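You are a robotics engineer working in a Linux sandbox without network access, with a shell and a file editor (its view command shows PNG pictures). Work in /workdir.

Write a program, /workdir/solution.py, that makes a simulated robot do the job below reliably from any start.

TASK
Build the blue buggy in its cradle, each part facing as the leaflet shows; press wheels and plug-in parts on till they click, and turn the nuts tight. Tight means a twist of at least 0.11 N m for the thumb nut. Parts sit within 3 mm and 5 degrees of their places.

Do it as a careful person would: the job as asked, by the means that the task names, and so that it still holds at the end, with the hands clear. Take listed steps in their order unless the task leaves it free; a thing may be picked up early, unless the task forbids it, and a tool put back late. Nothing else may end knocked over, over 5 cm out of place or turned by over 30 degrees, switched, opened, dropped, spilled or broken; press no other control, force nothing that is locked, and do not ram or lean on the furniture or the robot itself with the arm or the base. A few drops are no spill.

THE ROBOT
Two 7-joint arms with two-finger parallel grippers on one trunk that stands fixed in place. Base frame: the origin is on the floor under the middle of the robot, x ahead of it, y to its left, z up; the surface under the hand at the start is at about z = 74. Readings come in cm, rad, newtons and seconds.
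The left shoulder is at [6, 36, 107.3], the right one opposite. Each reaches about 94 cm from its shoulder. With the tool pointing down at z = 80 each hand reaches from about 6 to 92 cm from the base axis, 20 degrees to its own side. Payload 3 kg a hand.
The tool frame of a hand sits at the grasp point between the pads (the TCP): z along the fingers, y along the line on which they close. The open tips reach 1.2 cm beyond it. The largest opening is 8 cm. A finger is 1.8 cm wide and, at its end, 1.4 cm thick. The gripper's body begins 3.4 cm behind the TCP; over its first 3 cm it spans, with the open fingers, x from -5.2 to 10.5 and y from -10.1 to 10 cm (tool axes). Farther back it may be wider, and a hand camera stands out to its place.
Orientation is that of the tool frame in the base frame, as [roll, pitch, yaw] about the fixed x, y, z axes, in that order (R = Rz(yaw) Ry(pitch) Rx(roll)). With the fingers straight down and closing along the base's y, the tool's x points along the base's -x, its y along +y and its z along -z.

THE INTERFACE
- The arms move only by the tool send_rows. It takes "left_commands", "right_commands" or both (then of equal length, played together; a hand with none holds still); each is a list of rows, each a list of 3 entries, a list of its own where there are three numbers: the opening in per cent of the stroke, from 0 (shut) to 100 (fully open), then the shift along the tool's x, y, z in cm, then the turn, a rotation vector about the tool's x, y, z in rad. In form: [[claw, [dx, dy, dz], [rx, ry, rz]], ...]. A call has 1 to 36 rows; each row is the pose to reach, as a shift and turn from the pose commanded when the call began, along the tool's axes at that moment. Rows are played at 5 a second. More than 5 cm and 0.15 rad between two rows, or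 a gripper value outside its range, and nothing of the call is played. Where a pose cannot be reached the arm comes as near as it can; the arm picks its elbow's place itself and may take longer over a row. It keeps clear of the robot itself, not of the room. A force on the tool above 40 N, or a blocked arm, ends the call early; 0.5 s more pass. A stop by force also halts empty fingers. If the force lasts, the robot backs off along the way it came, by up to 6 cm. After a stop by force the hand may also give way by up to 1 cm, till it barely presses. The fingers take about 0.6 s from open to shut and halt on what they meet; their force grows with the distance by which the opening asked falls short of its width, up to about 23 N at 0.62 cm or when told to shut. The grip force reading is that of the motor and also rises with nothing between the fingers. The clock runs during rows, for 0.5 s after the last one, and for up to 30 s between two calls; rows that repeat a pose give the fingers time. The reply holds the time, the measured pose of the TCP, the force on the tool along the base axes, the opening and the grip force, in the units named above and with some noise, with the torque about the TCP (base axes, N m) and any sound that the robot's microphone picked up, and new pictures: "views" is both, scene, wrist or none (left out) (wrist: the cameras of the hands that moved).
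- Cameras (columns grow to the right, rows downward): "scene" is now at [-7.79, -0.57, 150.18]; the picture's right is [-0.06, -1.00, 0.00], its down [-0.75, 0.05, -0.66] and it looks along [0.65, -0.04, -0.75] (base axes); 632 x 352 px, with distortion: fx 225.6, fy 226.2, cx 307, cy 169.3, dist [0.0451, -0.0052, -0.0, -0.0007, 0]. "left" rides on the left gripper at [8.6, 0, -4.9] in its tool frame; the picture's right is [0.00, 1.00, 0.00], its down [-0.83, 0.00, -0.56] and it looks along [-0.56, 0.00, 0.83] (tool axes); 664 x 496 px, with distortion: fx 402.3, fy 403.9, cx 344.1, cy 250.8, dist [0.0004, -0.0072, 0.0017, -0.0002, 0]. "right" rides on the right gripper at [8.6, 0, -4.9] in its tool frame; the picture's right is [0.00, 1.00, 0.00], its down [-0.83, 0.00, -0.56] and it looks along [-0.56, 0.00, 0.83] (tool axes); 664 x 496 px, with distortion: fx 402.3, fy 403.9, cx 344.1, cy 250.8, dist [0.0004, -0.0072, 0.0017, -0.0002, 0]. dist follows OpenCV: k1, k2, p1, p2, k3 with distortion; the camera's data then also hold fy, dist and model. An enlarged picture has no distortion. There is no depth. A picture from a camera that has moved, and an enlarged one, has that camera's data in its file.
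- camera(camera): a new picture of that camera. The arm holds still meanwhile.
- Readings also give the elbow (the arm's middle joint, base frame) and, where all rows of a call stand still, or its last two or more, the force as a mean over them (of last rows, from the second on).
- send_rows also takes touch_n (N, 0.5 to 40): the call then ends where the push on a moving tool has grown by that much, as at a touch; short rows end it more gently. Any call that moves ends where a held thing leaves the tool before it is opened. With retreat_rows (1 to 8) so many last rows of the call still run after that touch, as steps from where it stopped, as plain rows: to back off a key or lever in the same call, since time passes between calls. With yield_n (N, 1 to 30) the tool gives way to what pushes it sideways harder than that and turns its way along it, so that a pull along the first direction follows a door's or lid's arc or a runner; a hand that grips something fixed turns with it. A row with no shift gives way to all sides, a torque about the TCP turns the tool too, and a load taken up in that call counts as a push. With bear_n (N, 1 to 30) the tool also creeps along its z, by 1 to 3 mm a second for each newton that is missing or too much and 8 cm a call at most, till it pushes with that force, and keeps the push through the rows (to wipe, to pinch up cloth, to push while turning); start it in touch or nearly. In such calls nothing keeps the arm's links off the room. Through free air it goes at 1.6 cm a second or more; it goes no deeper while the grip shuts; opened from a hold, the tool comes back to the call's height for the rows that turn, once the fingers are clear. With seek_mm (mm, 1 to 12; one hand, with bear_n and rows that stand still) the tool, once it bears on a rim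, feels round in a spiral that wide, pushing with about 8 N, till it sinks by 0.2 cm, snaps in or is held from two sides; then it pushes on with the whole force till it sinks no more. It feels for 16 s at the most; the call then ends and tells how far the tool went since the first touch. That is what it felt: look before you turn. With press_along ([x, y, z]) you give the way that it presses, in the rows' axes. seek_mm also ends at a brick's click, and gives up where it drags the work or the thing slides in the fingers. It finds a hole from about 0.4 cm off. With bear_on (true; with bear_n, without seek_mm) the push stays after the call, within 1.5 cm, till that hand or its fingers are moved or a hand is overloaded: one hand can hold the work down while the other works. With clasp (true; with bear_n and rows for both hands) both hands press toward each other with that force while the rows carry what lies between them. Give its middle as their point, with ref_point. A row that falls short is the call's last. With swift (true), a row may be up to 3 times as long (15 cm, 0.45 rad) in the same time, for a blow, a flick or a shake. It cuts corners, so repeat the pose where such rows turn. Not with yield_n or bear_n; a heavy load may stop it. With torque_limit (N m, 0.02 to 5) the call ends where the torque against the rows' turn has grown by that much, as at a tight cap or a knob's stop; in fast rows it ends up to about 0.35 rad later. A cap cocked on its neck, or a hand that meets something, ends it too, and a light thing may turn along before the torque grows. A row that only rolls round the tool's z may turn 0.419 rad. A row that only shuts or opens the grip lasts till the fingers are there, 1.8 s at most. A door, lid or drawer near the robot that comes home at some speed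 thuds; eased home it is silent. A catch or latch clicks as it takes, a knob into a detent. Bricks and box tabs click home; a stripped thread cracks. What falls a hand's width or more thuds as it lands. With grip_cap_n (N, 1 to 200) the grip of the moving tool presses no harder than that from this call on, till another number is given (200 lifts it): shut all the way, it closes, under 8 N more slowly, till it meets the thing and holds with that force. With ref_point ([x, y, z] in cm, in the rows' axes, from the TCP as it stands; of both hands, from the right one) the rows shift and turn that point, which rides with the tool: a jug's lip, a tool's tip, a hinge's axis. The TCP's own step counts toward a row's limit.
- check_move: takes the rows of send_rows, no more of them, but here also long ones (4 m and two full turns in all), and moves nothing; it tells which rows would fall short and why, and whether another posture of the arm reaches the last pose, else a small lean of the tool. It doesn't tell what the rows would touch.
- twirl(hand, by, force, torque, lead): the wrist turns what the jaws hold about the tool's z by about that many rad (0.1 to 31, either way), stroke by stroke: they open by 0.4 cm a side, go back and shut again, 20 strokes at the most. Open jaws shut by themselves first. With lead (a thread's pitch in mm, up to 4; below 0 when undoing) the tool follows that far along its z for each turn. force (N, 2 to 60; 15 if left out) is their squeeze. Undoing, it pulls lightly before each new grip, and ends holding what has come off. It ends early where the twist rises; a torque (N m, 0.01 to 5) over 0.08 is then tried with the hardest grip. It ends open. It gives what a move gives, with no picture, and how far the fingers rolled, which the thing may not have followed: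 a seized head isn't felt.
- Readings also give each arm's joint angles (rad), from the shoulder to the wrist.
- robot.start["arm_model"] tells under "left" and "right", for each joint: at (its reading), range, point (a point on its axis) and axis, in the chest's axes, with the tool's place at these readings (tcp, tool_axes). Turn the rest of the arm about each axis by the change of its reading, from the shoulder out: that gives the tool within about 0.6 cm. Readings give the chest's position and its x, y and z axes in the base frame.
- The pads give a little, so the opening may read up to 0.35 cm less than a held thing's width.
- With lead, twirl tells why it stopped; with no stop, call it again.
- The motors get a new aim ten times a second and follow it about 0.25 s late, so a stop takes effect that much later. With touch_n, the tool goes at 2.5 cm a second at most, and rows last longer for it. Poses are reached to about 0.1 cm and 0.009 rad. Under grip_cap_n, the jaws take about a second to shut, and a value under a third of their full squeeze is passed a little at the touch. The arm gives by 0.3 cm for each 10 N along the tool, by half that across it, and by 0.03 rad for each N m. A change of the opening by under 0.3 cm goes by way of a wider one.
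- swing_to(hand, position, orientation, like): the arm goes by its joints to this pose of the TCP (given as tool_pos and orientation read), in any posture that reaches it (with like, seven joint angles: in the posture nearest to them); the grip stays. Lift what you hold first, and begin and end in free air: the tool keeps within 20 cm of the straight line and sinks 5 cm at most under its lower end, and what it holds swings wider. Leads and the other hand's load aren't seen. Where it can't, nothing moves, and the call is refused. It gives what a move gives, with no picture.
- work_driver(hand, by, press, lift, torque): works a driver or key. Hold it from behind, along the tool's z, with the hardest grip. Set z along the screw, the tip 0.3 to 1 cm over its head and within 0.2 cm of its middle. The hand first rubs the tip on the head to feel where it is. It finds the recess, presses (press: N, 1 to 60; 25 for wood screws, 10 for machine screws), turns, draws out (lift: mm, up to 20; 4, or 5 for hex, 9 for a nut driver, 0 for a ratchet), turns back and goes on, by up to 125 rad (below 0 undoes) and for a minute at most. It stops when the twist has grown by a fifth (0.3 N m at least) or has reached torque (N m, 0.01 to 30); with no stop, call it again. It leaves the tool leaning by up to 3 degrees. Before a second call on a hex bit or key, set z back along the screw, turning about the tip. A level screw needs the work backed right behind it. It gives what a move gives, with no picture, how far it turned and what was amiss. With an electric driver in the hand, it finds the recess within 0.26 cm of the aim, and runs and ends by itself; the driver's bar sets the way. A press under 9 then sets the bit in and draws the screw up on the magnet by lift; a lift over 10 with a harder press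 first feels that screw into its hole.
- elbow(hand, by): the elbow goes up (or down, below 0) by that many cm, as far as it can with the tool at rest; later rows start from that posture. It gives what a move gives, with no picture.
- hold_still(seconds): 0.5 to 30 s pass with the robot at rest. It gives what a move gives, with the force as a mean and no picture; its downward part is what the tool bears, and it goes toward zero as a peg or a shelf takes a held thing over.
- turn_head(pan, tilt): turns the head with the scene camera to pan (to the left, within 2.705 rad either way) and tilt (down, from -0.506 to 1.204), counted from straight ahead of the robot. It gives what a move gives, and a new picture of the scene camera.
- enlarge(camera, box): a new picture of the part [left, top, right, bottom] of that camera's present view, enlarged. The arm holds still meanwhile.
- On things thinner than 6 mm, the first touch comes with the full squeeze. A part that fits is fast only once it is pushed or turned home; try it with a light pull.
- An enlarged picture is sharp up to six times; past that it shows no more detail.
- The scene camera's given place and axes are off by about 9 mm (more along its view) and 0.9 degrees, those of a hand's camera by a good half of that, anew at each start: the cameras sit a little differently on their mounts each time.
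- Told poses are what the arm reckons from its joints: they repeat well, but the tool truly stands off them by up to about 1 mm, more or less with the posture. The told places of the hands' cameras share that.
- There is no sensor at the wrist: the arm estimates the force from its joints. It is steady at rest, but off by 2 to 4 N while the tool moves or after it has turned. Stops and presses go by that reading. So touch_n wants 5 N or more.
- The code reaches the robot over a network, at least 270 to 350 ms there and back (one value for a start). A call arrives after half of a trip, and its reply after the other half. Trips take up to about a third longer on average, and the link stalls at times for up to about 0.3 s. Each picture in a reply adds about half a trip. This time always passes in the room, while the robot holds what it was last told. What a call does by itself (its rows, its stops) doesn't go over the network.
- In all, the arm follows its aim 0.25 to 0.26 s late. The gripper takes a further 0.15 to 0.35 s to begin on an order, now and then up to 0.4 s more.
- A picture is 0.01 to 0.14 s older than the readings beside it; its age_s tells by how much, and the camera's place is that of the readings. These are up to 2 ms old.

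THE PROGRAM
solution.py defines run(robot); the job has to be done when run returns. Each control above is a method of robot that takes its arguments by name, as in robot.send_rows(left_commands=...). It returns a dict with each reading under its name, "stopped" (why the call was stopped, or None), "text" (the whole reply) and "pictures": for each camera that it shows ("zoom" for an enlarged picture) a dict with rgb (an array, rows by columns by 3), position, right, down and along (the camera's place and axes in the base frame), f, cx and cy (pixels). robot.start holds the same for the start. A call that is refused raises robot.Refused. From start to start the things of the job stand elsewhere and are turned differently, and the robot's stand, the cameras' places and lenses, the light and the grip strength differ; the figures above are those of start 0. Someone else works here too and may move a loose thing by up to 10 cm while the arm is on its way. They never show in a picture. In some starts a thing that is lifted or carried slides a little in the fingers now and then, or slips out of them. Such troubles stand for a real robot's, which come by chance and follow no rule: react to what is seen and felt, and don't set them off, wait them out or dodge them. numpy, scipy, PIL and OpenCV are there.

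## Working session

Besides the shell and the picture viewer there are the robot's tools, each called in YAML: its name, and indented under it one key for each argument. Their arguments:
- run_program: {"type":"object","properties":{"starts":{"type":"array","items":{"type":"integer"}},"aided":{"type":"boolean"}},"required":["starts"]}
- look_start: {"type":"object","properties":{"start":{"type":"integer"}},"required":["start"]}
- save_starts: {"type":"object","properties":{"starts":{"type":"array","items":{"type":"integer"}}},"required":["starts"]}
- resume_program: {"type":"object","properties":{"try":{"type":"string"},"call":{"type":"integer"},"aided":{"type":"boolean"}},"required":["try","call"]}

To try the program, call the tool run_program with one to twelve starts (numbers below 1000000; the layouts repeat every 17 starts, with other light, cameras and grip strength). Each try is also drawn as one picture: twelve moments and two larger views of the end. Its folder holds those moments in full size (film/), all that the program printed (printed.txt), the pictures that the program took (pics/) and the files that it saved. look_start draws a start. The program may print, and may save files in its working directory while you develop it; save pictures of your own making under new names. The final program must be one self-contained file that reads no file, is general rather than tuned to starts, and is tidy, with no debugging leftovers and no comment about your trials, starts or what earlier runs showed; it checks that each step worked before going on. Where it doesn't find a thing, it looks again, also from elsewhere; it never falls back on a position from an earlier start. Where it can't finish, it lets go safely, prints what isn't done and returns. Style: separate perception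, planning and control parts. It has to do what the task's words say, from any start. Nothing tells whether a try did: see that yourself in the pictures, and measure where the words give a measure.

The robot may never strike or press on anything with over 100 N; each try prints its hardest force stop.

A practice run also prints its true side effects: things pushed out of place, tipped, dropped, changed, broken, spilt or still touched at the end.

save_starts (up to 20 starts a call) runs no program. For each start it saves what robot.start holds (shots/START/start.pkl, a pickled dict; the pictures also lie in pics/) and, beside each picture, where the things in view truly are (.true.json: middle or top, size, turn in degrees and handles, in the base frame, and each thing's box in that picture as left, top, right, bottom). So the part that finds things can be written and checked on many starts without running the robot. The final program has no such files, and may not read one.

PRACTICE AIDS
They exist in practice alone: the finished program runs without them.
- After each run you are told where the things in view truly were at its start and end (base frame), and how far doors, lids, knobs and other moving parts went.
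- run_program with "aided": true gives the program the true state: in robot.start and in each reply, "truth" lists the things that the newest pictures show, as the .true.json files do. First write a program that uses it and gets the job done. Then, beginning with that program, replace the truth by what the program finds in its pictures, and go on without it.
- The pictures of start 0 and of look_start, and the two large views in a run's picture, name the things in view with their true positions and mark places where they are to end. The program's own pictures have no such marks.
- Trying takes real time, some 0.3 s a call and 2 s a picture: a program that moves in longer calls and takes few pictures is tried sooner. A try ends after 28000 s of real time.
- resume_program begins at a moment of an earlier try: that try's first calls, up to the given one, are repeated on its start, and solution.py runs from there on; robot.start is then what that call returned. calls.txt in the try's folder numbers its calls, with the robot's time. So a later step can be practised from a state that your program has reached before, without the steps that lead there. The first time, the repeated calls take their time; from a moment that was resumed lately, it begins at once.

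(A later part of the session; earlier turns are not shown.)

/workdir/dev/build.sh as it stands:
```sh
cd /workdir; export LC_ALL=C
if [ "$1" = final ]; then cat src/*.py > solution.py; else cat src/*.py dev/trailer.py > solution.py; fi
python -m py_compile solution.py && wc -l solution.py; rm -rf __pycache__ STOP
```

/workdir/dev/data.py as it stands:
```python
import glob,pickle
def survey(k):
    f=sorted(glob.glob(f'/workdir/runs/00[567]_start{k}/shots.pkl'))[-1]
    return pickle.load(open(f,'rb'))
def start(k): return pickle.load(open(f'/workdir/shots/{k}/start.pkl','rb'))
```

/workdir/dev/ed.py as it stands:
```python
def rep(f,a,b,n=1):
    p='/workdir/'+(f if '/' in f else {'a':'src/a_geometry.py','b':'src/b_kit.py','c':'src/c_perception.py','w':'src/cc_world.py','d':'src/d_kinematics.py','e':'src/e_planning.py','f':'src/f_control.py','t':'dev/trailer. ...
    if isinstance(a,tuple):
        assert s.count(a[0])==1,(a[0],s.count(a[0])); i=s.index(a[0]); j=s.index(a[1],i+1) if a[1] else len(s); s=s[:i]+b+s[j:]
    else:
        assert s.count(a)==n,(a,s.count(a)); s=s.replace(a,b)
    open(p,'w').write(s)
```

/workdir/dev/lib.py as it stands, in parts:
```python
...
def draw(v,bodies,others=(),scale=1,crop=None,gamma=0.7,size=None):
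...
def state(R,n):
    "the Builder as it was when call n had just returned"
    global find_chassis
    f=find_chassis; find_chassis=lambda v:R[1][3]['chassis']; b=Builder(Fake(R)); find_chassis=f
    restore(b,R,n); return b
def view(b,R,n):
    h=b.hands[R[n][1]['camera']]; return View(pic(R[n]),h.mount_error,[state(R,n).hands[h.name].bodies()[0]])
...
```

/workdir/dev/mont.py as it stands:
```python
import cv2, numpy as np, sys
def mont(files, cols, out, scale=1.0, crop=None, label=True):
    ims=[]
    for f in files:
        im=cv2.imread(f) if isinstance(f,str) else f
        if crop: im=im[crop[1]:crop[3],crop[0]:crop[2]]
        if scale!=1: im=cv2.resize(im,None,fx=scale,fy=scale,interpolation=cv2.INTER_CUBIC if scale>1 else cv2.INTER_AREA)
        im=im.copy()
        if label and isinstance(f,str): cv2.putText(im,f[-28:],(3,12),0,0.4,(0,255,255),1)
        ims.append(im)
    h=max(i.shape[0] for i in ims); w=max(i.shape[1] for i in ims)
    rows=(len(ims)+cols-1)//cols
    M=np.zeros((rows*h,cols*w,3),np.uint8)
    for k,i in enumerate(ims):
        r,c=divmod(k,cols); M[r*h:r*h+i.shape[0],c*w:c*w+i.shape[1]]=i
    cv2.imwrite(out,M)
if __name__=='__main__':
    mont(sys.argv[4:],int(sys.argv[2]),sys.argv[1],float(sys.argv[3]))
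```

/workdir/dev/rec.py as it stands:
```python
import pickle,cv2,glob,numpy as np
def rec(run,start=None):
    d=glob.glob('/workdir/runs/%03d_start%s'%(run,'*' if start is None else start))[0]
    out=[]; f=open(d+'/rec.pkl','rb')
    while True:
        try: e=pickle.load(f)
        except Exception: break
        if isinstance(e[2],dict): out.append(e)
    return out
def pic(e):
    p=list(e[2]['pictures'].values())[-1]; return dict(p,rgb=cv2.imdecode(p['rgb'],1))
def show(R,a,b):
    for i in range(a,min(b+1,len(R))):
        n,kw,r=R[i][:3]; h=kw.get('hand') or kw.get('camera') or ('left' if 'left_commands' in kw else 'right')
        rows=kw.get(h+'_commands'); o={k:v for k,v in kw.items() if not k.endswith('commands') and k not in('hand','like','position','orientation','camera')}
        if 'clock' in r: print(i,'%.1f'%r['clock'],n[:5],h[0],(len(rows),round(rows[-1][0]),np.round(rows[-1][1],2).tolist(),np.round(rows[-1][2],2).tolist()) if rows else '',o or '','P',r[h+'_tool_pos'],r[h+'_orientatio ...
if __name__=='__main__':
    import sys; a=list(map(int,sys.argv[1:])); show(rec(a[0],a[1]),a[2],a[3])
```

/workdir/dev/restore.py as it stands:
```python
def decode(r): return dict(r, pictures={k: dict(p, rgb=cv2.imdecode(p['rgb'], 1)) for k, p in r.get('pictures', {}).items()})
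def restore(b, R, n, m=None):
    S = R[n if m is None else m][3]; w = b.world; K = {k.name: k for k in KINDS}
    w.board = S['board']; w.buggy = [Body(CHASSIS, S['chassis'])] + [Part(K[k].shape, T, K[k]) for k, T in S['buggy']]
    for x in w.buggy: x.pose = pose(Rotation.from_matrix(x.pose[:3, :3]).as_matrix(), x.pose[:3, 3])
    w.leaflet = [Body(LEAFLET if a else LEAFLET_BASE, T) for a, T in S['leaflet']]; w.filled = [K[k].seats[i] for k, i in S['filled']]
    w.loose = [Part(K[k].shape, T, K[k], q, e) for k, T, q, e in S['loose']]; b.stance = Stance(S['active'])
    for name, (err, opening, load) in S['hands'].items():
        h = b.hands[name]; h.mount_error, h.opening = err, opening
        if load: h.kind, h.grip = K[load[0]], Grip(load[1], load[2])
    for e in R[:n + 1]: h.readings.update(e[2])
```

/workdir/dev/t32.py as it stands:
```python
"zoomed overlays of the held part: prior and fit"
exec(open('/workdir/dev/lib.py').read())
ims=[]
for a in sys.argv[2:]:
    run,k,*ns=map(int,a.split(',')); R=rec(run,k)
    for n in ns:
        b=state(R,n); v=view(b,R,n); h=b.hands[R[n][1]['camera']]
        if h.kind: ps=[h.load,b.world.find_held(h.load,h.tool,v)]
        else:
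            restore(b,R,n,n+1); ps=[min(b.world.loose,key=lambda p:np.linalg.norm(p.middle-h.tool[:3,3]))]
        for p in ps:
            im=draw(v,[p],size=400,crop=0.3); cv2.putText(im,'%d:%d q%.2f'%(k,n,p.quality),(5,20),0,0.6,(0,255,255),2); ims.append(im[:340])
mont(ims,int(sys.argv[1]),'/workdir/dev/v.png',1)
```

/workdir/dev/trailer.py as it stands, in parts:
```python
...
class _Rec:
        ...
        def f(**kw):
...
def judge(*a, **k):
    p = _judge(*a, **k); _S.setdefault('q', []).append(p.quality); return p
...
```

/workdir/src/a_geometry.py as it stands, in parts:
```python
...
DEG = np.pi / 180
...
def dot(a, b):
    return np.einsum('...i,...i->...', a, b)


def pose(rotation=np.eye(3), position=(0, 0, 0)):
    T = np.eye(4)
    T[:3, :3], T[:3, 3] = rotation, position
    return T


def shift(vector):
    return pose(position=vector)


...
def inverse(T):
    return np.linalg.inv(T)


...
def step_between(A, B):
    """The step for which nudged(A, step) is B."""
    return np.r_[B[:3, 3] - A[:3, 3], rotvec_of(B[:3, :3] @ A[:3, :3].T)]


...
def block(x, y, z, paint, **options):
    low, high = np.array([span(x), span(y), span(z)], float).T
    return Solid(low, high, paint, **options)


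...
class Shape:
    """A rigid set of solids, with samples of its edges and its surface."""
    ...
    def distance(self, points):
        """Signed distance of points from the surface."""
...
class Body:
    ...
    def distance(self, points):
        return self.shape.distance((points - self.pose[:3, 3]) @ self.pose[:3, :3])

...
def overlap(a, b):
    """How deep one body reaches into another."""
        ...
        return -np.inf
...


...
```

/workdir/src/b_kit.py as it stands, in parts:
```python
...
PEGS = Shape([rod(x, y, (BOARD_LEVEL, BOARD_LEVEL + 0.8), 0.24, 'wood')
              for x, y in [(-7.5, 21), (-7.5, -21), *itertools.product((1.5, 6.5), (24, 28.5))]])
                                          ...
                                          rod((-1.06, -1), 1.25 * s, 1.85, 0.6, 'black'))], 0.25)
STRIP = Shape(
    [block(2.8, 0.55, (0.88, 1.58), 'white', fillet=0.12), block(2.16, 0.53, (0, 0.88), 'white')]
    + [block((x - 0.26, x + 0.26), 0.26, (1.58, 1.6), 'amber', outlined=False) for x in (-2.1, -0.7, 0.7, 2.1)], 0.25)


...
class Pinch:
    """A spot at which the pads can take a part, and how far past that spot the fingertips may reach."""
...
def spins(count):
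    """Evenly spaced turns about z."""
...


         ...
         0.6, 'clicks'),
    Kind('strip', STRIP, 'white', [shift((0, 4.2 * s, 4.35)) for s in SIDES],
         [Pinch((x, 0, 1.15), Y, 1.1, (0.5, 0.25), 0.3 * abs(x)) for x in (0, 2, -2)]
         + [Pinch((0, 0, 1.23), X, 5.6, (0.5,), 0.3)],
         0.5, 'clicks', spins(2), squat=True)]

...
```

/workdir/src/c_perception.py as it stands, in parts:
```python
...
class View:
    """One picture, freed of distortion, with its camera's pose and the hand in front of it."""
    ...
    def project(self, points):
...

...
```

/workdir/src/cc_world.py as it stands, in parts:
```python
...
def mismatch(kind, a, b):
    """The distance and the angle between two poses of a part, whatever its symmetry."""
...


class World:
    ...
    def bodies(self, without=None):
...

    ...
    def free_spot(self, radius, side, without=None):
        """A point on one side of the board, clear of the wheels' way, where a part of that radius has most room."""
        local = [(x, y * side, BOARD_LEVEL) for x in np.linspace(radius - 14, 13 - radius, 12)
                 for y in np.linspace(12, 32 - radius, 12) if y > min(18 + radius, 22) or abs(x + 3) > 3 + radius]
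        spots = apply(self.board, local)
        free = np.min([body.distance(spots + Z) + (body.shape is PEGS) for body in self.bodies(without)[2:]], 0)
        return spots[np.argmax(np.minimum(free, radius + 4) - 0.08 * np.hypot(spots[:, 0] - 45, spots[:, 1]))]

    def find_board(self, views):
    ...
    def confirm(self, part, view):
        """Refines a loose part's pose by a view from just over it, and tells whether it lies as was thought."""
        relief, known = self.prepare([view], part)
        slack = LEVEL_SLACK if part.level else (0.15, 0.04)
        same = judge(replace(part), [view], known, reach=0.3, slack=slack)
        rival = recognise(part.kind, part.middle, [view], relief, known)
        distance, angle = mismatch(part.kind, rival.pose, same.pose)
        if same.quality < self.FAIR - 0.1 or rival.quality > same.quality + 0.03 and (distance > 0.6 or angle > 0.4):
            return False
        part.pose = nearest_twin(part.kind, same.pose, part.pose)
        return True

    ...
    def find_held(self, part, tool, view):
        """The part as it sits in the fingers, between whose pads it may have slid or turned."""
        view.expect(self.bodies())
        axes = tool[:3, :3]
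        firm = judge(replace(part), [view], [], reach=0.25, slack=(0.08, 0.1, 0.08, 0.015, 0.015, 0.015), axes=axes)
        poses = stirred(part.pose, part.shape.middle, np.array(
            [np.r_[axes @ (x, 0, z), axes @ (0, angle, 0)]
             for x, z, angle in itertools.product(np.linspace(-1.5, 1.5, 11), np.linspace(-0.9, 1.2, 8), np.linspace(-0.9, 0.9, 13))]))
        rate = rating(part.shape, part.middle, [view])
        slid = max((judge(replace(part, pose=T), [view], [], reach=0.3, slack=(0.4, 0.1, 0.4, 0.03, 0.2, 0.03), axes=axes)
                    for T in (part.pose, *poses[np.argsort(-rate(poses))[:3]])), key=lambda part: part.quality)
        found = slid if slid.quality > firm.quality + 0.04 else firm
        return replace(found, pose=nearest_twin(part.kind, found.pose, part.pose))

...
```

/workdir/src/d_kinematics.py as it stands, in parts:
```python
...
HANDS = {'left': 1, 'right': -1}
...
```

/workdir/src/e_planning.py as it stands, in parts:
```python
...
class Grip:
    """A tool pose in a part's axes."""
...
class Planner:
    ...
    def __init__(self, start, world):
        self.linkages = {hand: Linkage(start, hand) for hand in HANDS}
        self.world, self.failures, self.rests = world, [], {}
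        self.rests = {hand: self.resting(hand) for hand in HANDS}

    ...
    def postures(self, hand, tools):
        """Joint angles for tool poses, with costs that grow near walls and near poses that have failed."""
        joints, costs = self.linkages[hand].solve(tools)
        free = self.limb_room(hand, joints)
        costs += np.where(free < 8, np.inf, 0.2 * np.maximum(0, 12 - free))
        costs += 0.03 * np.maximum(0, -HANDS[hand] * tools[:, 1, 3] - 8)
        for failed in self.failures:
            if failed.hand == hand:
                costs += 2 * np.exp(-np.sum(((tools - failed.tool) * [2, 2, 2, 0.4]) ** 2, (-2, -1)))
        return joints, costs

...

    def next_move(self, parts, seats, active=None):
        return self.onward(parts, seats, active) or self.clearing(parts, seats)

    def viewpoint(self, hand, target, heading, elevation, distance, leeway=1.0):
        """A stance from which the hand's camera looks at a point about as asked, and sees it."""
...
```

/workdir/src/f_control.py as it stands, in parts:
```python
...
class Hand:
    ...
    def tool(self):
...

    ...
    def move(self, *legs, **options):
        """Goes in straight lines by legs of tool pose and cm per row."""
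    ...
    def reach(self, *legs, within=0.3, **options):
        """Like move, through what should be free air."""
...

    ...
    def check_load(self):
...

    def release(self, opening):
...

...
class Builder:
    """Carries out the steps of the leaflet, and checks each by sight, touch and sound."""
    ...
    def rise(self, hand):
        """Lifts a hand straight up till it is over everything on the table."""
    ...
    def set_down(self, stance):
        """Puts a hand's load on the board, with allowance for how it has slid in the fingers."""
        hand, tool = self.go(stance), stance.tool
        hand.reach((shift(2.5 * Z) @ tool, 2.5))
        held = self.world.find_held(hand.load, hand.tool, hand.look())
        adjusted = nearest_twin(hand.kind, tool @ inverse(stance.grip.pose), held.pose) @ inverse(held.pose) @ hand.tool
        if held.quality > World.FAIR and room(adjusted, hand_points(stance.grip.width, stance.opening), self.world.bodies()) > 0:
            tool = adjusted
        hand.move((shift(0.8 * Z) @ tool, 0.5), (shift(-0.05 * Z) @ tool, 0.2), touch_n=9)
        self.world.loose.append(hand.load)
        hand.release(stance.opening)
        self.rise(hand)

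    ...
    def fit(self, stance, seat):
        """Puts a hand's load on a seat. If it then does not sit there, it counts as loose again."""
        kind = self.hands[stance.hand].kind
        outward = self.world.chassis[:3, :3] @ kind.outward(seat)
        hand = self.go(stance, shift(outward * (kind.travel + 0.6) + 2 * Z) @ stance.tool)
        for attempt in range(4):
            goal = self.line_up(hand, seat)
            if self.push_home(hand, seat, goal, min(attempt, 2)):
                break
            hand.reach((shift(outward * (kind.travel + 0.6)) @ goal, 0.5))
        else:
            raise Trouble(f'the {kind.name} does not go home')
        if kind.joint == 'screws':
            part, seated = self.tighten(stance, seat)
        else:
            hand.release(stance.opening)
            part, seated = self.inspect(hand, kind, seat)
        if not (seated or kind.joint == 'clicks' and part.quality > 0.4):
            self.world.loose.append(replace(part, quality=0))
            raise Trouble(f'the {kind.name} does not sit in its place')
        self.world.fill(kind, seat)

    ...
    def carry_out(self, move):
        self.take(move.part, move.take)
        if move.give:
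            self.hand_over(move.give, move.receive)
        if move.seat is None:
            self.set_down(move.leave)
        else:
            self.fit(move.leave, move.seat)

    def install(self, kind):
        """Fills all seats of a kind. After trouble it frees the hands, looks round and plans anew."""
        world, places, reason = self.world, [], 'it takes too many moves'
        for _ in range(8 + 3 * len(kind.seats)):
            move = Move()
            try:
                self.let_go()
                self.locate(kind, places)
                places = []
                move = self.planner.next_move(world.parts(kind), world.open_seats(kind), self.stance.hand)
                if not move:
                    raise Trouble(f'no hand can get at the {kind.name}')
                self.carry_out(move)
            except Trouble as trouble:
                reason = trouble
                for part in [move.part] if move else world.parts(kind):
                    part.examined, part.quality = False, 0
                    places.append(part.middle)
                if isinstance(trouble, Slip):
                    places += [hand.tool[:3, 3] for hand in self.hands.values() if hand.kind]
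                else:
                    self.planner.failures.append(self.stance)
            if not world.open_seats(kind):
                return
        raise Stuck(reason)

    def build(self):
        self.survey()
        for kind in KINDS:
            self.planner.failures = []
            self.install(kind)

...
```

View /workdir/dev/v.png

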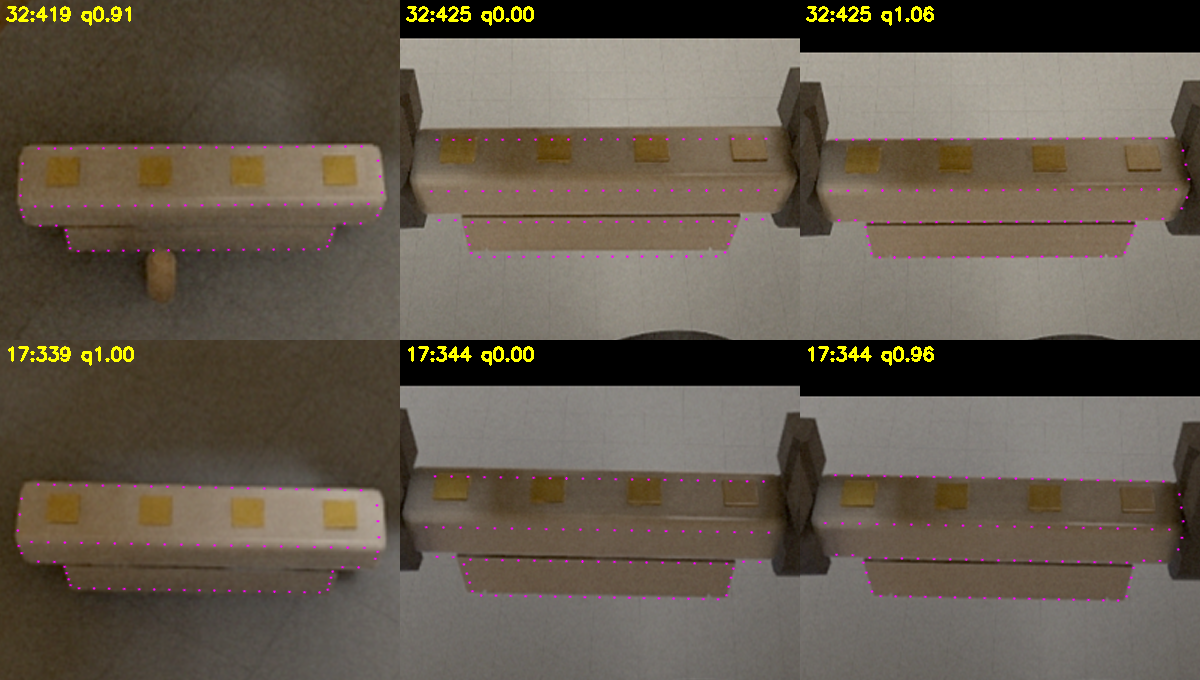

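```bash
cd /workdir && sed -n 95,260p src/a_geometry.py
```

```text
def sphere_points(count):
    """Directions spread evenly over a sphere."""
    z, angle = np.linspace(-1, 1, 2 * count + 1)[1::2], np.arange(count) * np.pi * (3 - np.sqrt(5))
    return np.c_[np.sqrt(1 - z * z) * np.cos(angle), np.sqrt(1 - z * z) * np.sin(angle), z]


@dataclass
class Solid:
    """A block, or with an axis the rod inside that block, in one paint."""
    low: np.ndarray
    high: np.ndarray
    paint: str
    axis: int = -1
    fillet: float = 0.0
    outlined: bool = True

    def edges(self, spacing):
        """Rows of point, tangent, the two normals that meet there, and radius of rounding."""
        middle, half = (self.low + self.high) / 2, (self.high - self.low) / 2
        for k in range(3) if self.axis < 0 else [self.axis]:
            along, u, v = np.roll(np.eye(3), -k, 0)
            radius = self.fillet if self.axis < 0 else half @ u
            count = int(round(2 * (half[k] - self.fillet) / spacing))
            for a, b, i in itertools.product((u, -u), (v, -v), range(count)):
                offset = along * (half[k] - self.fillet) * ((2 * i + 1) / count - 1)
                yield np.r_[middle + (a + b) * (half - radius) + offset, along, a, b, radius]
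            if self.axis >= 0:
                count = max(10, int(2 * np.pi * radius / spacing))
                for end, angle in itertools.product((along, -along), np.arange(count) * 2 * np.pi / count):
                    out = u * np.cos(angle) + v * np.sin(angle)
                    point = middle + out * (radius - self.fillet) + end * (half[k] - self.fillet)
                    yield np.r_[point, np.cross(along, out), out, end, self.fillet]

    def patches(self, spacing):
        """Rows of point, normal and area that cover the surface."""
        middle, half = (self.low + self.high) / 2, (self.high - self.low) / 2
        counts = np.ceil(2 * half / spacing).astype(int)
        ticks = [h * ((2 * np.arange(n) + 1) / n - 1) for h, n in zip(half, counts)]
        cell = 2 * half / counts
        for k in range(3) if self.axis < 0 else [self.axis]:
            along, u, v = np.roll(np.eye(3), -k, 0)
            i, j = (k + 1) % 3, (k + 2) % 3
            for end, a, b in itertools.product((along, -along), ticks[i], ticks[j]):
                if self.axis < 0 or np.hypot(a, b) < half[i]:
                    yield np.r_[middle + end * half[k] + a * u + b * v, end, cell[i] * cell[j]]
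            if self.axis >= 0:
                count = max(6, int(2 * np.pi * half[i] / spacing))
                for c, angle in itertools.product(ticks[k], np.arange(count) * 2 * np.pi / count):
                    out = u * np.cos(angle) + v * np.sin(angle)
                    yield np.r_[middle + out * half[i] + c * along, out, cell[k] * 2 * np.pi * half[i] / count]


def span(extent):
    """A pair of bounds, from such a pair or from a half width about zero."""
    return sorted(extent) if np.ndim(extent) else (-extent, extent)


def block(x, y, z, paint, **options):
    low, high = np.array([span(x), span(y), span(z)], float).T
    return Solid(low, high, paint, **options)


def rod(x, y, z, radius, paint, **options):
    """A rod along the one coordinate that is given as a pair of bounds."""
    axis = [np.ndim(c) for c in (x, y, z)].index(1)
    bounds = [c if np.ndim(c) else (c - radius, c + radius) for c in (x, y, z)]
    return block(*bounds, paint, axis=axis, **options)


class Shape:
    """A rigid set of solids, with samples of its edges and its surface."""

    def __init__(self, solids, spacing=None):
        self.solids = solids
        low, high = np.array([s.low for s in solids]), np.array([s.high for s in solids])
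        self.middles, self.halves = (low + high) / 2, (high - low) / 2
        self.low, self.high = low.min(0), high.max(0)
        self.middle, self.radius = (self.low + self.high) / 2, np.linalg.norm(self.high - self.low) / 2
        self.corners = np.array(list(itertools.product(*zip(self.low, self.high))))
        self.paints = np.array([PAINT_NAMES.index(s.paint) for s in solids])
        self.rods = np.flatnonzero([s.axis >= 0 for s in solids])
        self.across = np.array([np.arange(3) != solids[i].axis for i in self.rods], float).reshape(-1, 3)
        self.rod_radii = dot(self.halves[self.rods], self.across) / 2
        if spacing:
            self.edges = np.array([np.r_[row, i] for i, s in enumerate(solids) if s.outlined
                                   for row in s.edges(spacing)])
            patches = np.array([np.r_[row, i] for i, s in enumerate(solids) for row in s.patches(spacing)])
            self.patches = patches[self.distance(patches[:, :3] + 0.005 * patches[:, 3:6]) > 0]
            rims = self.edges[:, :3] + self.edges[:, 12:13] * unit(self.edges[:, 6:9] + self.edges[:, 9:12])
            self.skin = np.r_[rims, self.patches[:, :3]]
            tips = np.unique((self.skin @ sphere_points(60).T).argmax(0))
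            self.feet = np.r_[self.skin[tips], self.skin[::len(self.skin) // 40]]

    def distance(self, points):
        """Signed distance of points from the surface."""
        offset = np.abs(points[:, None] - self.middles)
        beyond = offset - self.halves
        if len(self.rods):
            radial = np.sqrt(dot(offset[:, self.rods] ** 2, self.across)) - self.rod_radii
            axial = dot(beyond[:, self.rods], 1 - self.across)
            beyond[:, self.rods] = np.stack([radial, axial, np.minimum(axial, 0) - 1e3], -1)
        outside = np.maximum(beyond, 0)
        return (np.sqrt(dot(outside, outside)) + np.minimum(beyond.max(-1), 0)).min(1)

    def cast(self, eye, rays):
        """How far each ray from eye goes till it meets each solid (infinite for a miss)."""
        origin = eye - self.middles
        slope = 1 / np.where(np.abs(rays) < 1e-9, 1e-9, rays)
        enter, leave = np.full((2, len(rays), len(origin)), [[[0.0]], [[np.inf]]])
        for k in range(3):
            middle, half = np.outer(slope[:, k], -origin[:, k]), np.outer(np.abs(slope[:, k]), self.halves[:, k])
            enter, leave = np.maximum(enter, middle - half), np.minimum(leave, middle + half)
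        if len(self.rods):
            flat = origin[self.rods] * self.across
            a, b = rays ** 2 @ self.across.T + 1e-12, rays @ flat.T
            square = b * b - a * (dot(flat, flat) - self.rod_radii ** 2)
            root = np.sqrt(np.abs(square)) * np.sign(square)
            enter[:, self.rods] = np.maximum(enter[:, self.rods], (-b - root) / a)
            leave[:, self.rods] = np.minimum(leave[:, self.rods], (-b + root) / a)
        return np.where(enter < leave, enter, np.inf)


@dataclass(eq=False)
class Body:
    """A shape at a pose."""
    shape: Shape
    pose: np.ndarray

    @property
    def middle(self):
        return apply(self.pose, self.shape.middle)

    @property
    def corners(self):
        return apply(self.pose, self.shape.corners)

    @property
    def skin(self):
        return apply(self.pose, self.shape.skin)

    def distance(self, points):
        return self.shape.distance((points - self.pose[:3, 3]) @ self.pose[:3, :3])

    def cast(self, eye, rays):
        return self.shape.cast((eye - self.pose[:3, 3]) @ self.pose[:3, :3], rays @ self.pose[:3, :3])


def overlap(a, b):
    """How deep one body reaches into another."""
    if np.linalg.norm(a.middle - b.middle) > a.shape.radius + b.shape.radius:
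        return -np.inf
    return -b.distance(apply(a.pose, np.r_[a.shape.skin, a.shape.middles])).min()


def first_hits(bodies, eye, rays):
    """The depth and the paint of what each ray from eye meets first (paint -1 for nothing)."""
    depth, paint = np.full(len(rays), np.inf), np.full(len(rays), -1)
    for body in bodies:
        towards = body.middle - eye
        near = np.flatnonzero(towards @ towards - (rays @ towards) ** 2 < body.shape.radius ** 2)
        if len(near):
            depths = body.cast(eye, rays[near])
            first, least = depths.argmin(1), depths.min(1)
            nearer = least < depth[near]
            depth[near[nearer]], paint[near[nearer]] = least[nearer], body.shape.paints[first[nearer]]
    return depth, paint
```

```bash
cd /workdir && cat > dev/t33.py <<'EOF'
exec(open('/workdir/dev/lib.py').read())
ims=[]
R=rec(19,32)
for n in 473,475,490,492:
    b=state(R,n+3); restore(b,R,n,n+3); v=view(b,R,n); p=min(b.world.loose,key=lambda p:np.linalg.norm(v.project(p.middle)-v.size/2))
    ims.append(draw(v,[p],size=600,crop=0.1)[100:500])
mont(ims,2,'/workdir/dev/v.png',1)
EOF
rm dev/v.png; python dev/t33.py
```

```text
(no output)
```

View /workdir/dev/v.png

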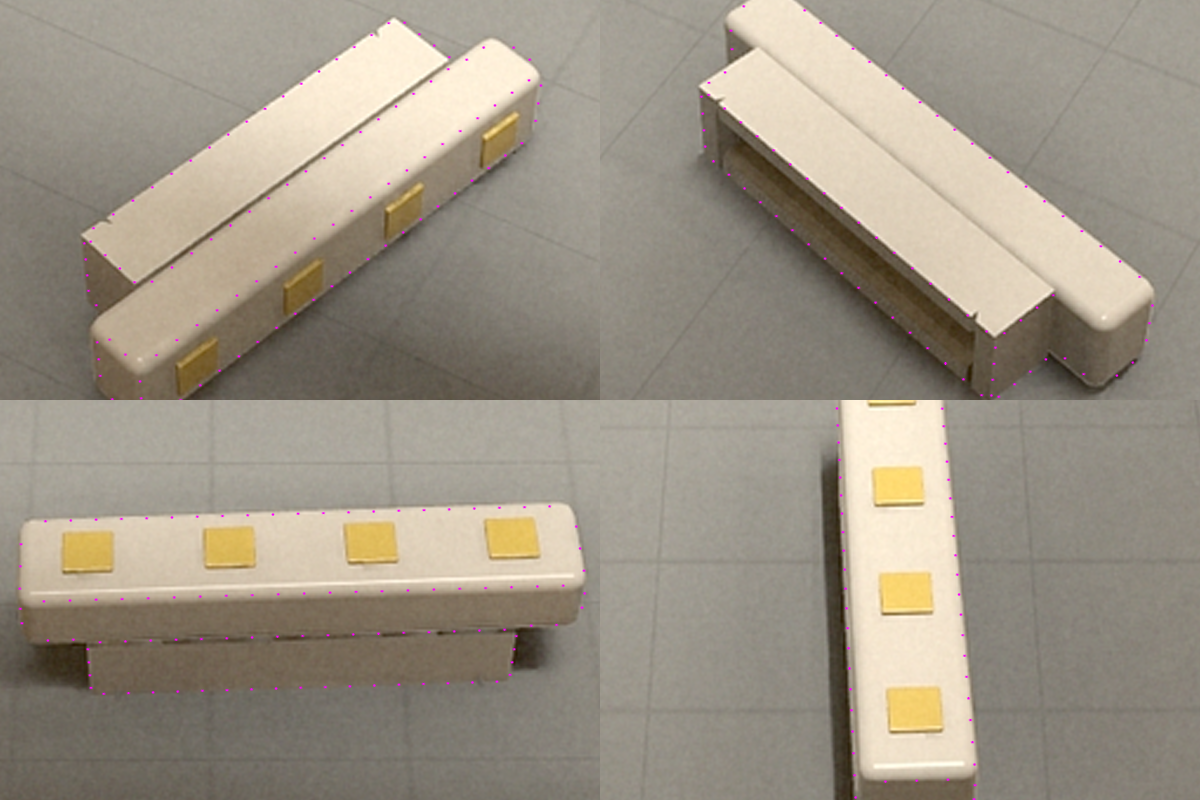

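```bash
cd /workdir && cat > dev/t34.py <<'EOF'
"collects in-hand views: dev/held.pkl = list of (tag, kind, first?, view picture, mount, gap, tool, grip at closing, width, state)"
exec(open('/workdir/dev/lib.py').read())
out=[]
for run in map(int,sys.argv[1:]):
  for d in sorted(glob.glob('/workdir/runs/%03d_start*'%run)):
    k=int(d.rpartition('start')[2]); R=rec(run,k); G={}
    for n in range(1,len(R)-1):
        if len(R[n])<4 or not R[n][3]: continue
        for h in HANDS:
            load=R[n][3]['hands'][h][2]
            if not load: G.pop(h,None)
            elif h not in G: G[h]=[load,n]
        if R[n][0]=='camera' and R[n][1]['camera'] in G:
            out.append((run,k,n,*G[R[n][1]['camera']]))
pickle.dump(out,open('/workdir/dev/held.pkl','wb')); print(len(out))
EOF
python dev/t34.py 18 19
cat > dev/t35.py <<'EOF'
"in-hand fits from the grip at closing: python dev/t35.py kinds"
exec(open('/workdir/dev/lib.py').read())
last=None; S={}
for run,k,n,load,n0 in pickle.load(open('/workdir/dev/held.pkl','rb')):
    if sys.argv[1:] and load[0] not in sys.argv[1:]: continue
    if last!=(run,k): R=rec(run,k); last=(run,k); b=state(R,n)
    for h in b.hands.values(): h.kind=None
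    restore(b,R,n); h=b.hands[R[n][1]['camera']]; v=View(pic(R[n]),h.mount_error,h.bodies()[:1])
    if h.gap<0.3: continue
    h.grip=Grip(load[1],load[2]); p=h.load; f=b.world.find_held(p,h.tool,v); M=shift(p.shape.middle)
    s=step_between(inverse(h.tool)@p.pose@M,inverse(h.tool)@f.pose@M); s[3:]/=DEG; S.setdefault((load[0],load[2]),[]).append(np.r_[s,f.quality])
    if sys.argv[1:] or np.abs(s[:3]).max()>0.25 or np.abs(s[3:]).max()>3: print(run,k,n0,n,load[0],load[2],s[:3],s[3:].round(1),'q%.2f'%f.quality)
for k,s in S.items(): print(k,len(s),np.median(s,0),np.std(s,0))
EOF
python - <<'EOF'
exec(open('/workdir/dev/ed.py').read())
rep('b',('STRIP = Shape(','\n\n@dataclass\nclass Pinch'),'''STRIP = Shape(
    [block(2.8, 0.55, (0.8, 1.6), 'white', fillet=0.12), block(2.18, 0.58, (0, 0.8), 'white')]
    + [block((x - 0.25, x + 0.25), 0.25, (1.6, 1.65), 'amber') for x in (-2.1, -0.7, 0.7, 2.1)], 0.25)
''')
EOF
grep -n -A6 "^STRIP" src/b_kit.py; cat dev/ed.py; python dev/t35.py strip
```

```text
257
83:STRIP = Shape(
84-    [block(2.8, 0.55, (0.8, 1.6), 'white', fillet=0.12), block(2.18, 0.58, (0, 0.8), 'white')]
85-    + [block((x - 0.25, x + 0.25), 0.25, (1.6, 1.65), 'amber') for x in (-2.1, -0.7, 0.7, 2.1)], 0.25)
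86-
87-
88-@dataclass
89-class Pinch:
def rep(f,a,b,n=1):
    p='/workdir/'+(f if '/' in f else {'a':'src/a_geometry.py','b':'src/b_kit.py','c':'src/c_perception.py','w':'src/cc_world.py','d':'src/d_kinematics.py','e':'src/e_planning.py','f':'src/f_control.py','t':'dev/trailer.py'}[f]); s=open(p).read()
    if isinstance(a,tuple):
        assert s.count(a[0])==1,(a[0],s.count(a[0])); i=s.index(a[0]); j=s.index(a[1],i+1) if a[1] else len(s); s=s[:i]+b+s[j:]
    else:
        assert s.count(a)==n,(a,s.count(a)); s=s.replace(a,b)
    open(p,'w').write(s)
19 17 310 312 strip 5.6 [ 0.07  0.01 -0.05] [-0.1  0.1  0.2] q0.99
19 17 310 314 strip 5.6 [ 0.06  0.02 -0.07] [-0.1  0.1  0.1] q1.04
19 17 325 328 strip 1.1 [-0.02  0.04 -0.06] [0.  0.3 0. ] q0.72
19 17 342 344 strip 5.6 [-0.09  0.03 -0.06] [-0.3 77.   0.1] q1.02
19 17 342 346 strip 5.6 [ 0.01  0.   -0.12] [-0.1  0.8 -0.1] q0.75
19 17 342 348 strip 5.6 [ 0.02  0.04 -0.12] [ 0.1  0.8 -0.1] q0.75
19 20 274 276 strip 5.6 [-0.06  0.   -0.13] [-0.2  0.4  0.1] q0.95
19 20 274 278 strip 5.6 [-0.07 -0.04 -0.17] [-0.2  0.3  0.2] q0.94
19 20 300 303 strip 5.6 [-0.04 -0.04 -0.11] [-0.1  0.6  0.1] q0.94
19 20 300 305 strip 5.6 [-1.37  0.07  0.66] [-0.  43.5 -0.1] q0.73
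19 20 300 310 strip 5.6 [-0.01 -0.05 -0.09] [0.  0.7 0. ] q0.98
19 20 328 331 strip 5.6 [-0.03  0.04 -0.1 ] [ 0.3  0.3 -0.2] q0.96
19 20 328 333 strip 5.6 [ 0.    0.05 -0.07] [ 0.1  0.3 -0.1] q1.02
19 32 422 425 strip 5.6 [-0.03  0.01 -0.16] [ 0.1  0.1 -0.1] q0.98
19 32 422 427 strip 5.6 [-1.84 -0.04  0.82] [ 0.1 45.4 -0. ] q0.71
19 32 422 429 strip 5.6 [-0.01 -0.03 -0.23] [-0.   2.5  0.1] q1.05
19 32 422 431 strip 5.6 [ 0.02  0.01 -0.19] [-0.1  2.3  0.2] q1.03
19 32 422 438 strip 5.6 [-0.05 -0.08 -0.17] [-0.   0.8  0.2] q0.96
19 32 481 484 strip 1.1 [-0.35 -0.    1.22] [-0.1 32.8 -0. ] q0.63
19 32 498 501 strip 1.1 [-0.03 -0.01 -0.11] [ 0.1 -0.5  0.3] q0.79
19 32 515 518 strip 1.1 [-0.05 -0.03 -0.08] [ 0.2 -0.3  0.4] q0.81
19 32 532 535 strip 1.1 [-0.07 -0.03 -0.11] [ 0.2 -0.3  0.3] q0.78
19 32 566 569 strip 1.1 [-0.05 -0.02 -0.1 ] [ 0.2 -0.5  0.3] q0.81
19 32 583 586 strip 1.1 [-0.03 -0.02 -0.06] [ 0.1 -0.1  0.4] q0.81
19 32 600 603 strip 1.1 [ 0.01 -0.02 -0.03] [ 0.1 -0.3  0.2] q0.80
19 32 617 620 strip 1.1 [-0.05 -0.03 -0.09] [ 0.3 -0.3 -0. ] q0.80
19 32 634 637 strip 1.1 [ 0.01  0.02 -0.03] [ 0.2 -0.3  0.3] q0.82
19 32 651 654 strip 1.1 [-0.05 -0.04 -0.06] [ 0.2 -0.1  0.3] q0.80
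19 32 668 671 strip 1.1 [-0.05  0.   -0.08] [ 0.1 -0.2  0.3] q0.81
19 32 685 688 strip 1.1 [-0.04  0.02 -0.05] [ 0.2 -0.   0.4] q0.83
('strip', 5.6) 17 [-0.03  0.01 -0.11 -0.03  0.69  0.07  0.96] [ 0.52  0.04  0.28  0.14 21.78  0.12  0.11]
('strip', 1.1) 13 [-0.05 -0.02 -0.06  0.16 -0.28  0.32  0.8 ] [0.09 0.02 0.34 0.09 8.8  0.15 0.05]
```

```bash
cd /workdir && python - <<'EOF'
exec(open('/workdir/dev/ed.py').read())
rep('b',"shift((0, 4.2 * s, 4.35))","shift((0, 4.2 * s, 4.25))")
rep('b',"0.5, 'clicks', spins(2)","0.6, 'clicks', spins(2)")
rep('b',"Pinch((x, 0, 1.15), Y, 1.1,","Pinch((x, 0, 1.15), Y, 1.16,")
rep('w',('        slid = max((judge(','        return replace(found, pose=nearest'),'''        slid = [judge(replace(part, pose=T), [view], [], reach=0.3, slack=(0.4, 0.1, 0.4, 0.03, 0.2, 0.03), axes=axes)
                for T in (part.pose, *poses[np.argsort(-rate(poses))[:3]])]
        found = max(firm, *slid, key=lambda found: found.quality - (found is not firm) * (
            0.04 + np.dot(mismatch(part.kind, found.pose, part.pose), (0.07, 0.25))))
''')
rep('w','''        if same.quality < self.FAIR - 0.1 or rival.quality > same.quality + 0.03 and (distance > 0.6 or angle > 0.4):
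            return False
''','''        if rival.quality > same.quality + 0.03 and (distance > 0.6 or angle > 0.4):
            return False
        if rival.quality > same.quality + 0.1 and rival.level and part.level:
            same = rival
        if same.quality < self.FAIR - 0.1:
            return False
''')
rep('w','''        free = np.min([body.distance(spots + Z) + (body.shape is PEGS) for body in self.bodies(without)[2:]], 0)
''','''        free = np.min([body.distance(spots + Z) + (body.shape is PEGS) for body in self.bodies(without)[2:]]
                      + [radius + (body.distance(spots + 5 * Z) - 4) / 2 for body in self.buggy + self.leaflet[:1]], 0)
''')
rep('e','''    def next_move(self, parts, seats, active=None):
        return''','''    def next_move(self, parts, seats, active=None):
        """What to do next for one kind of part. One that lies on the buggy comes before the others."""
        parts = [part for part in parts if max(overlap(part, body) for body in self.world.buggy) > -0.5][:1] or parts
        return''')
EOF
python dev/t35.py
```

```text
18 13 36 38 motor 1.9 [0.06 0.02 0.18] [-0.   3.4 -0.1] q0.86
18 9 209 216 wheel 5.8 [ 0.06  0.01 -0.1 ] [-0.3  3.4  0.1] q0.94
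18 9 209 218 wheel 5.8 [-0.04  0.01 -0.06] [-0.1  3.1  0.1] q0.95
19 17 68 70 battery 2.4 [1.44 0.01 0.12] [ 0.3 -2.3 -1. ] q0.86
19 17 68 72 battery 2.4 [1.46 0.02 0.17] [ 0.2  0.  -1.1] q1.06
19 17 68 74 battery 2.4 [1.5  0.05 0.18] [ 0.4 -0.  -1.1] q1.05
19 20 36 40 motor 1.9 [ 0.13 -0.01 -0.58] [ 0.2 -8.7  0.1] q0.75
19 20 249 252 sensor 4.4 [-0.06  0.03 -0.15] [-0.1  3.3 -0.1] q0.73
('motor', 1.9) 48 [-0.    0.02 -0.05  0.   -0.03  0.08  0.85] [0.04 0.05 0.09 0.12 1.37 0.21 0.07]
('battery', 2.4) 21 [ 0.02 -0.01 -0.05  0.13  0.07 -0.    0.98] [0.51 0.04 0.08 0.18 0.55 0.41 0.05]
('spacer', 1.2) 77 [ 0.01  0.01 -0.07  0.11  0.37 -0.    0.84] [0.04 0.06 0.06 0.24 0.19 0.05 0.09]
('deck', 1.4) 16 [0.02 0.01 0.01 0.08 0.16 0.03 0.91] [0.03 0.02 0.04 0.2  0.18 0.11 0.07]
('wheel', 5.8) 31 [-0.03  0.   -0.04 -0.06  0.07 -0.08  0.95] [0.05 0.04 0.04 0.37 0.82 0.19 0.09]
('computer', 4.2) 8 [ 0.    0.03 -0.06 -0.06  0.11  0.04  0.78] [0.06 0.03 0.02 0.12 0.25 0.15 0.05]
('nut', 2) 11 [-0.01  0.03 -0.05  0.05 -0.11  0.    0.98] [0.03 0.04 0.04 0.03 0.09 0.01 0.03]
('driver', 1.6) 4 [ 0.02  0.07 -0.06  0.03 -0.15  0.16  0.74] [0.04 0.03 0.02 0.03 0.25 0.07 0.04]
('sensor', 4.4) 4 [ 0.01  0.05 -0.14  0.08  0.97 -0.11  0.74] [0.05 0.01 0.02 0.34 1.02 0.03 0.12]
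('strip', 5.6) 17 [-0.02  0.   -0.12 -0.05  0.32  0.07  0.96] [0.04 0.04 0.04 0.14 0.26 0.12 0.12]
('strip', 1.1) 13 [-0.04 -0.02 -0.06  0.16 -0.28  0.32  0.8 ] [0.03 0.02 0.04 0.08 0.19 0.15 0.1 ]
('driver', 4.4) 2 [ 0.06  0.02 -0.04 -0.3   0.18  0.04  0.88] [0.01 0.03 0.   0.03 0.04 0.05 0.05]
('sensor', 1.5) 4 [ 0.06  0.   -0.07 -0.44  0.12  0.54  0.83] [0.04 0.03 0.04 0.49 1.03 0.53 0.02]
```

```bash
cd /workdir && rm dev/v.png; python dev/t32.py 4 19,20,38,40,252 18,13,38; grep -h -E "^(38|40|252) .*held" runs/019_start20/log.txt runs/018_start13/log.txt
```

```text
38 98s held [-0.02 -0.03 -0.07] [-0.1 0.2 -0.1] q [0.85 0.87] err [0.11 -0.01 -0.06]
40 101s held [-0.01 0.04 -0.06] [-0. 0.2 -0. ] q [0.78 0.81] err [0. -0.11 0. ]
252 526s held [-0.06 0.03 -0.15] [-0.1 3.3 -0.1] q [0.64 0.73]
38 94s held [0.06 0.02 0.18] [-0. 3.4 -0.1] q [0.76 0.86] err [-0.01 0.01 0.07]
40 97s held [0. -0.02 -0. ] [-0. 0. 0.1] q [0.76 0.78] err [0.02 0.01 0.12]
```

View /workdir/dev/v.png

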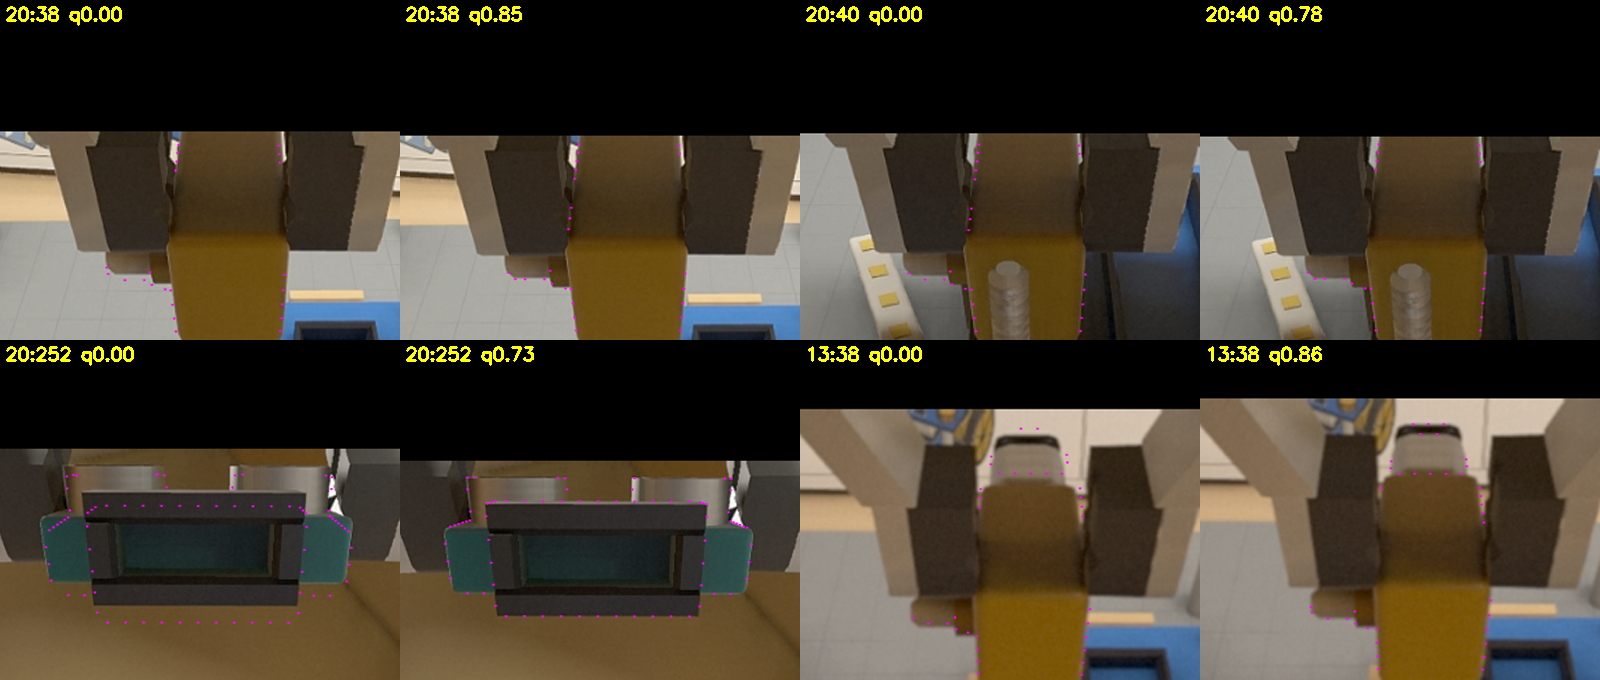

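```bash
cd /workdir && python - <<'EOF'
exec(open('/workdir/dev/ed.py').read())
rep('f','''        if not (seated or kind.joint == 'clicks' and part.quality > 0.4):
''','''        if not seated and kind.joint == 'clicks':
            print(f'The {kind.name} clicked, but was not seen to sit true.')
        elif not seated:
''')
rep('f','''            self.set_down(move.leave)
        else:''','''            self.set_down(move.leave)
            self.planner.tried.append(move.leave)
        else:''')
rep('f','''                if isinstance(trouble, Slip):
                    places += [hand.tool[:3, 3] for hand in self.hands.values() if hand.kind]
                else:
                    self.planner.failures.append(self.stance)
''','''                places += [hand.tool[:3, 3] for hand in self.hands.values() if hand.kind]
                if not isinstance(trouble, Slip):
                    self.planner.tried.append(self.stance)
''')
rep('f','self.planner.failures = []','self.planner.tried = []')
rep('e','self.world, self.failures, self.rests','self.world, self.tried, self.rests')
rep('e','''        for failed in self.failures:
            if failed.hand == hand:
                costs += 2 * np.exp(-np.sum(((tools - failed.tool)''','''        for tried in self.tried:
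            if tried.hand == hand:
                costs += 2 * np.exp(-np.sum(((tools - tried.tool)''')
rep('e','near poses that have failed','near poses that were tried before')
rep('f','''        hand.reach((shift(2.5 * Z) @ tool, 2.5))
        held =''','''        hand.reach((shift(2.5 * Z) @ tool, 2.5))
        hand.check_load()
        held =''')
EOF
cat > dev/opts.py <<'EOF'
def _skip(*names):
    f = Builder.install
    Builder.install = lambda s, k: None if k.name in names else f(s, k)
def _quick(s, stance, seat):
    hand = s.hands[stance.hand]; part = hand.load; hand.release(stance.opening); s.rise(hand); return part, True
if _START not in (): Builder.tighten = _quick
if _START == 49:
    _aim = Builder.aim
    Builder.aim = lambda s, h, seat: shift((0, 0, 0) if len(s.planner.tried) % 2 else (0.25, 0, 0) if h.kind.name == 'wheel' else (0.18, 0.18, 0)) @ _aim(s, h, seat)
EOF
sh dev/build.sh
```

```text
2141 solution.py
```

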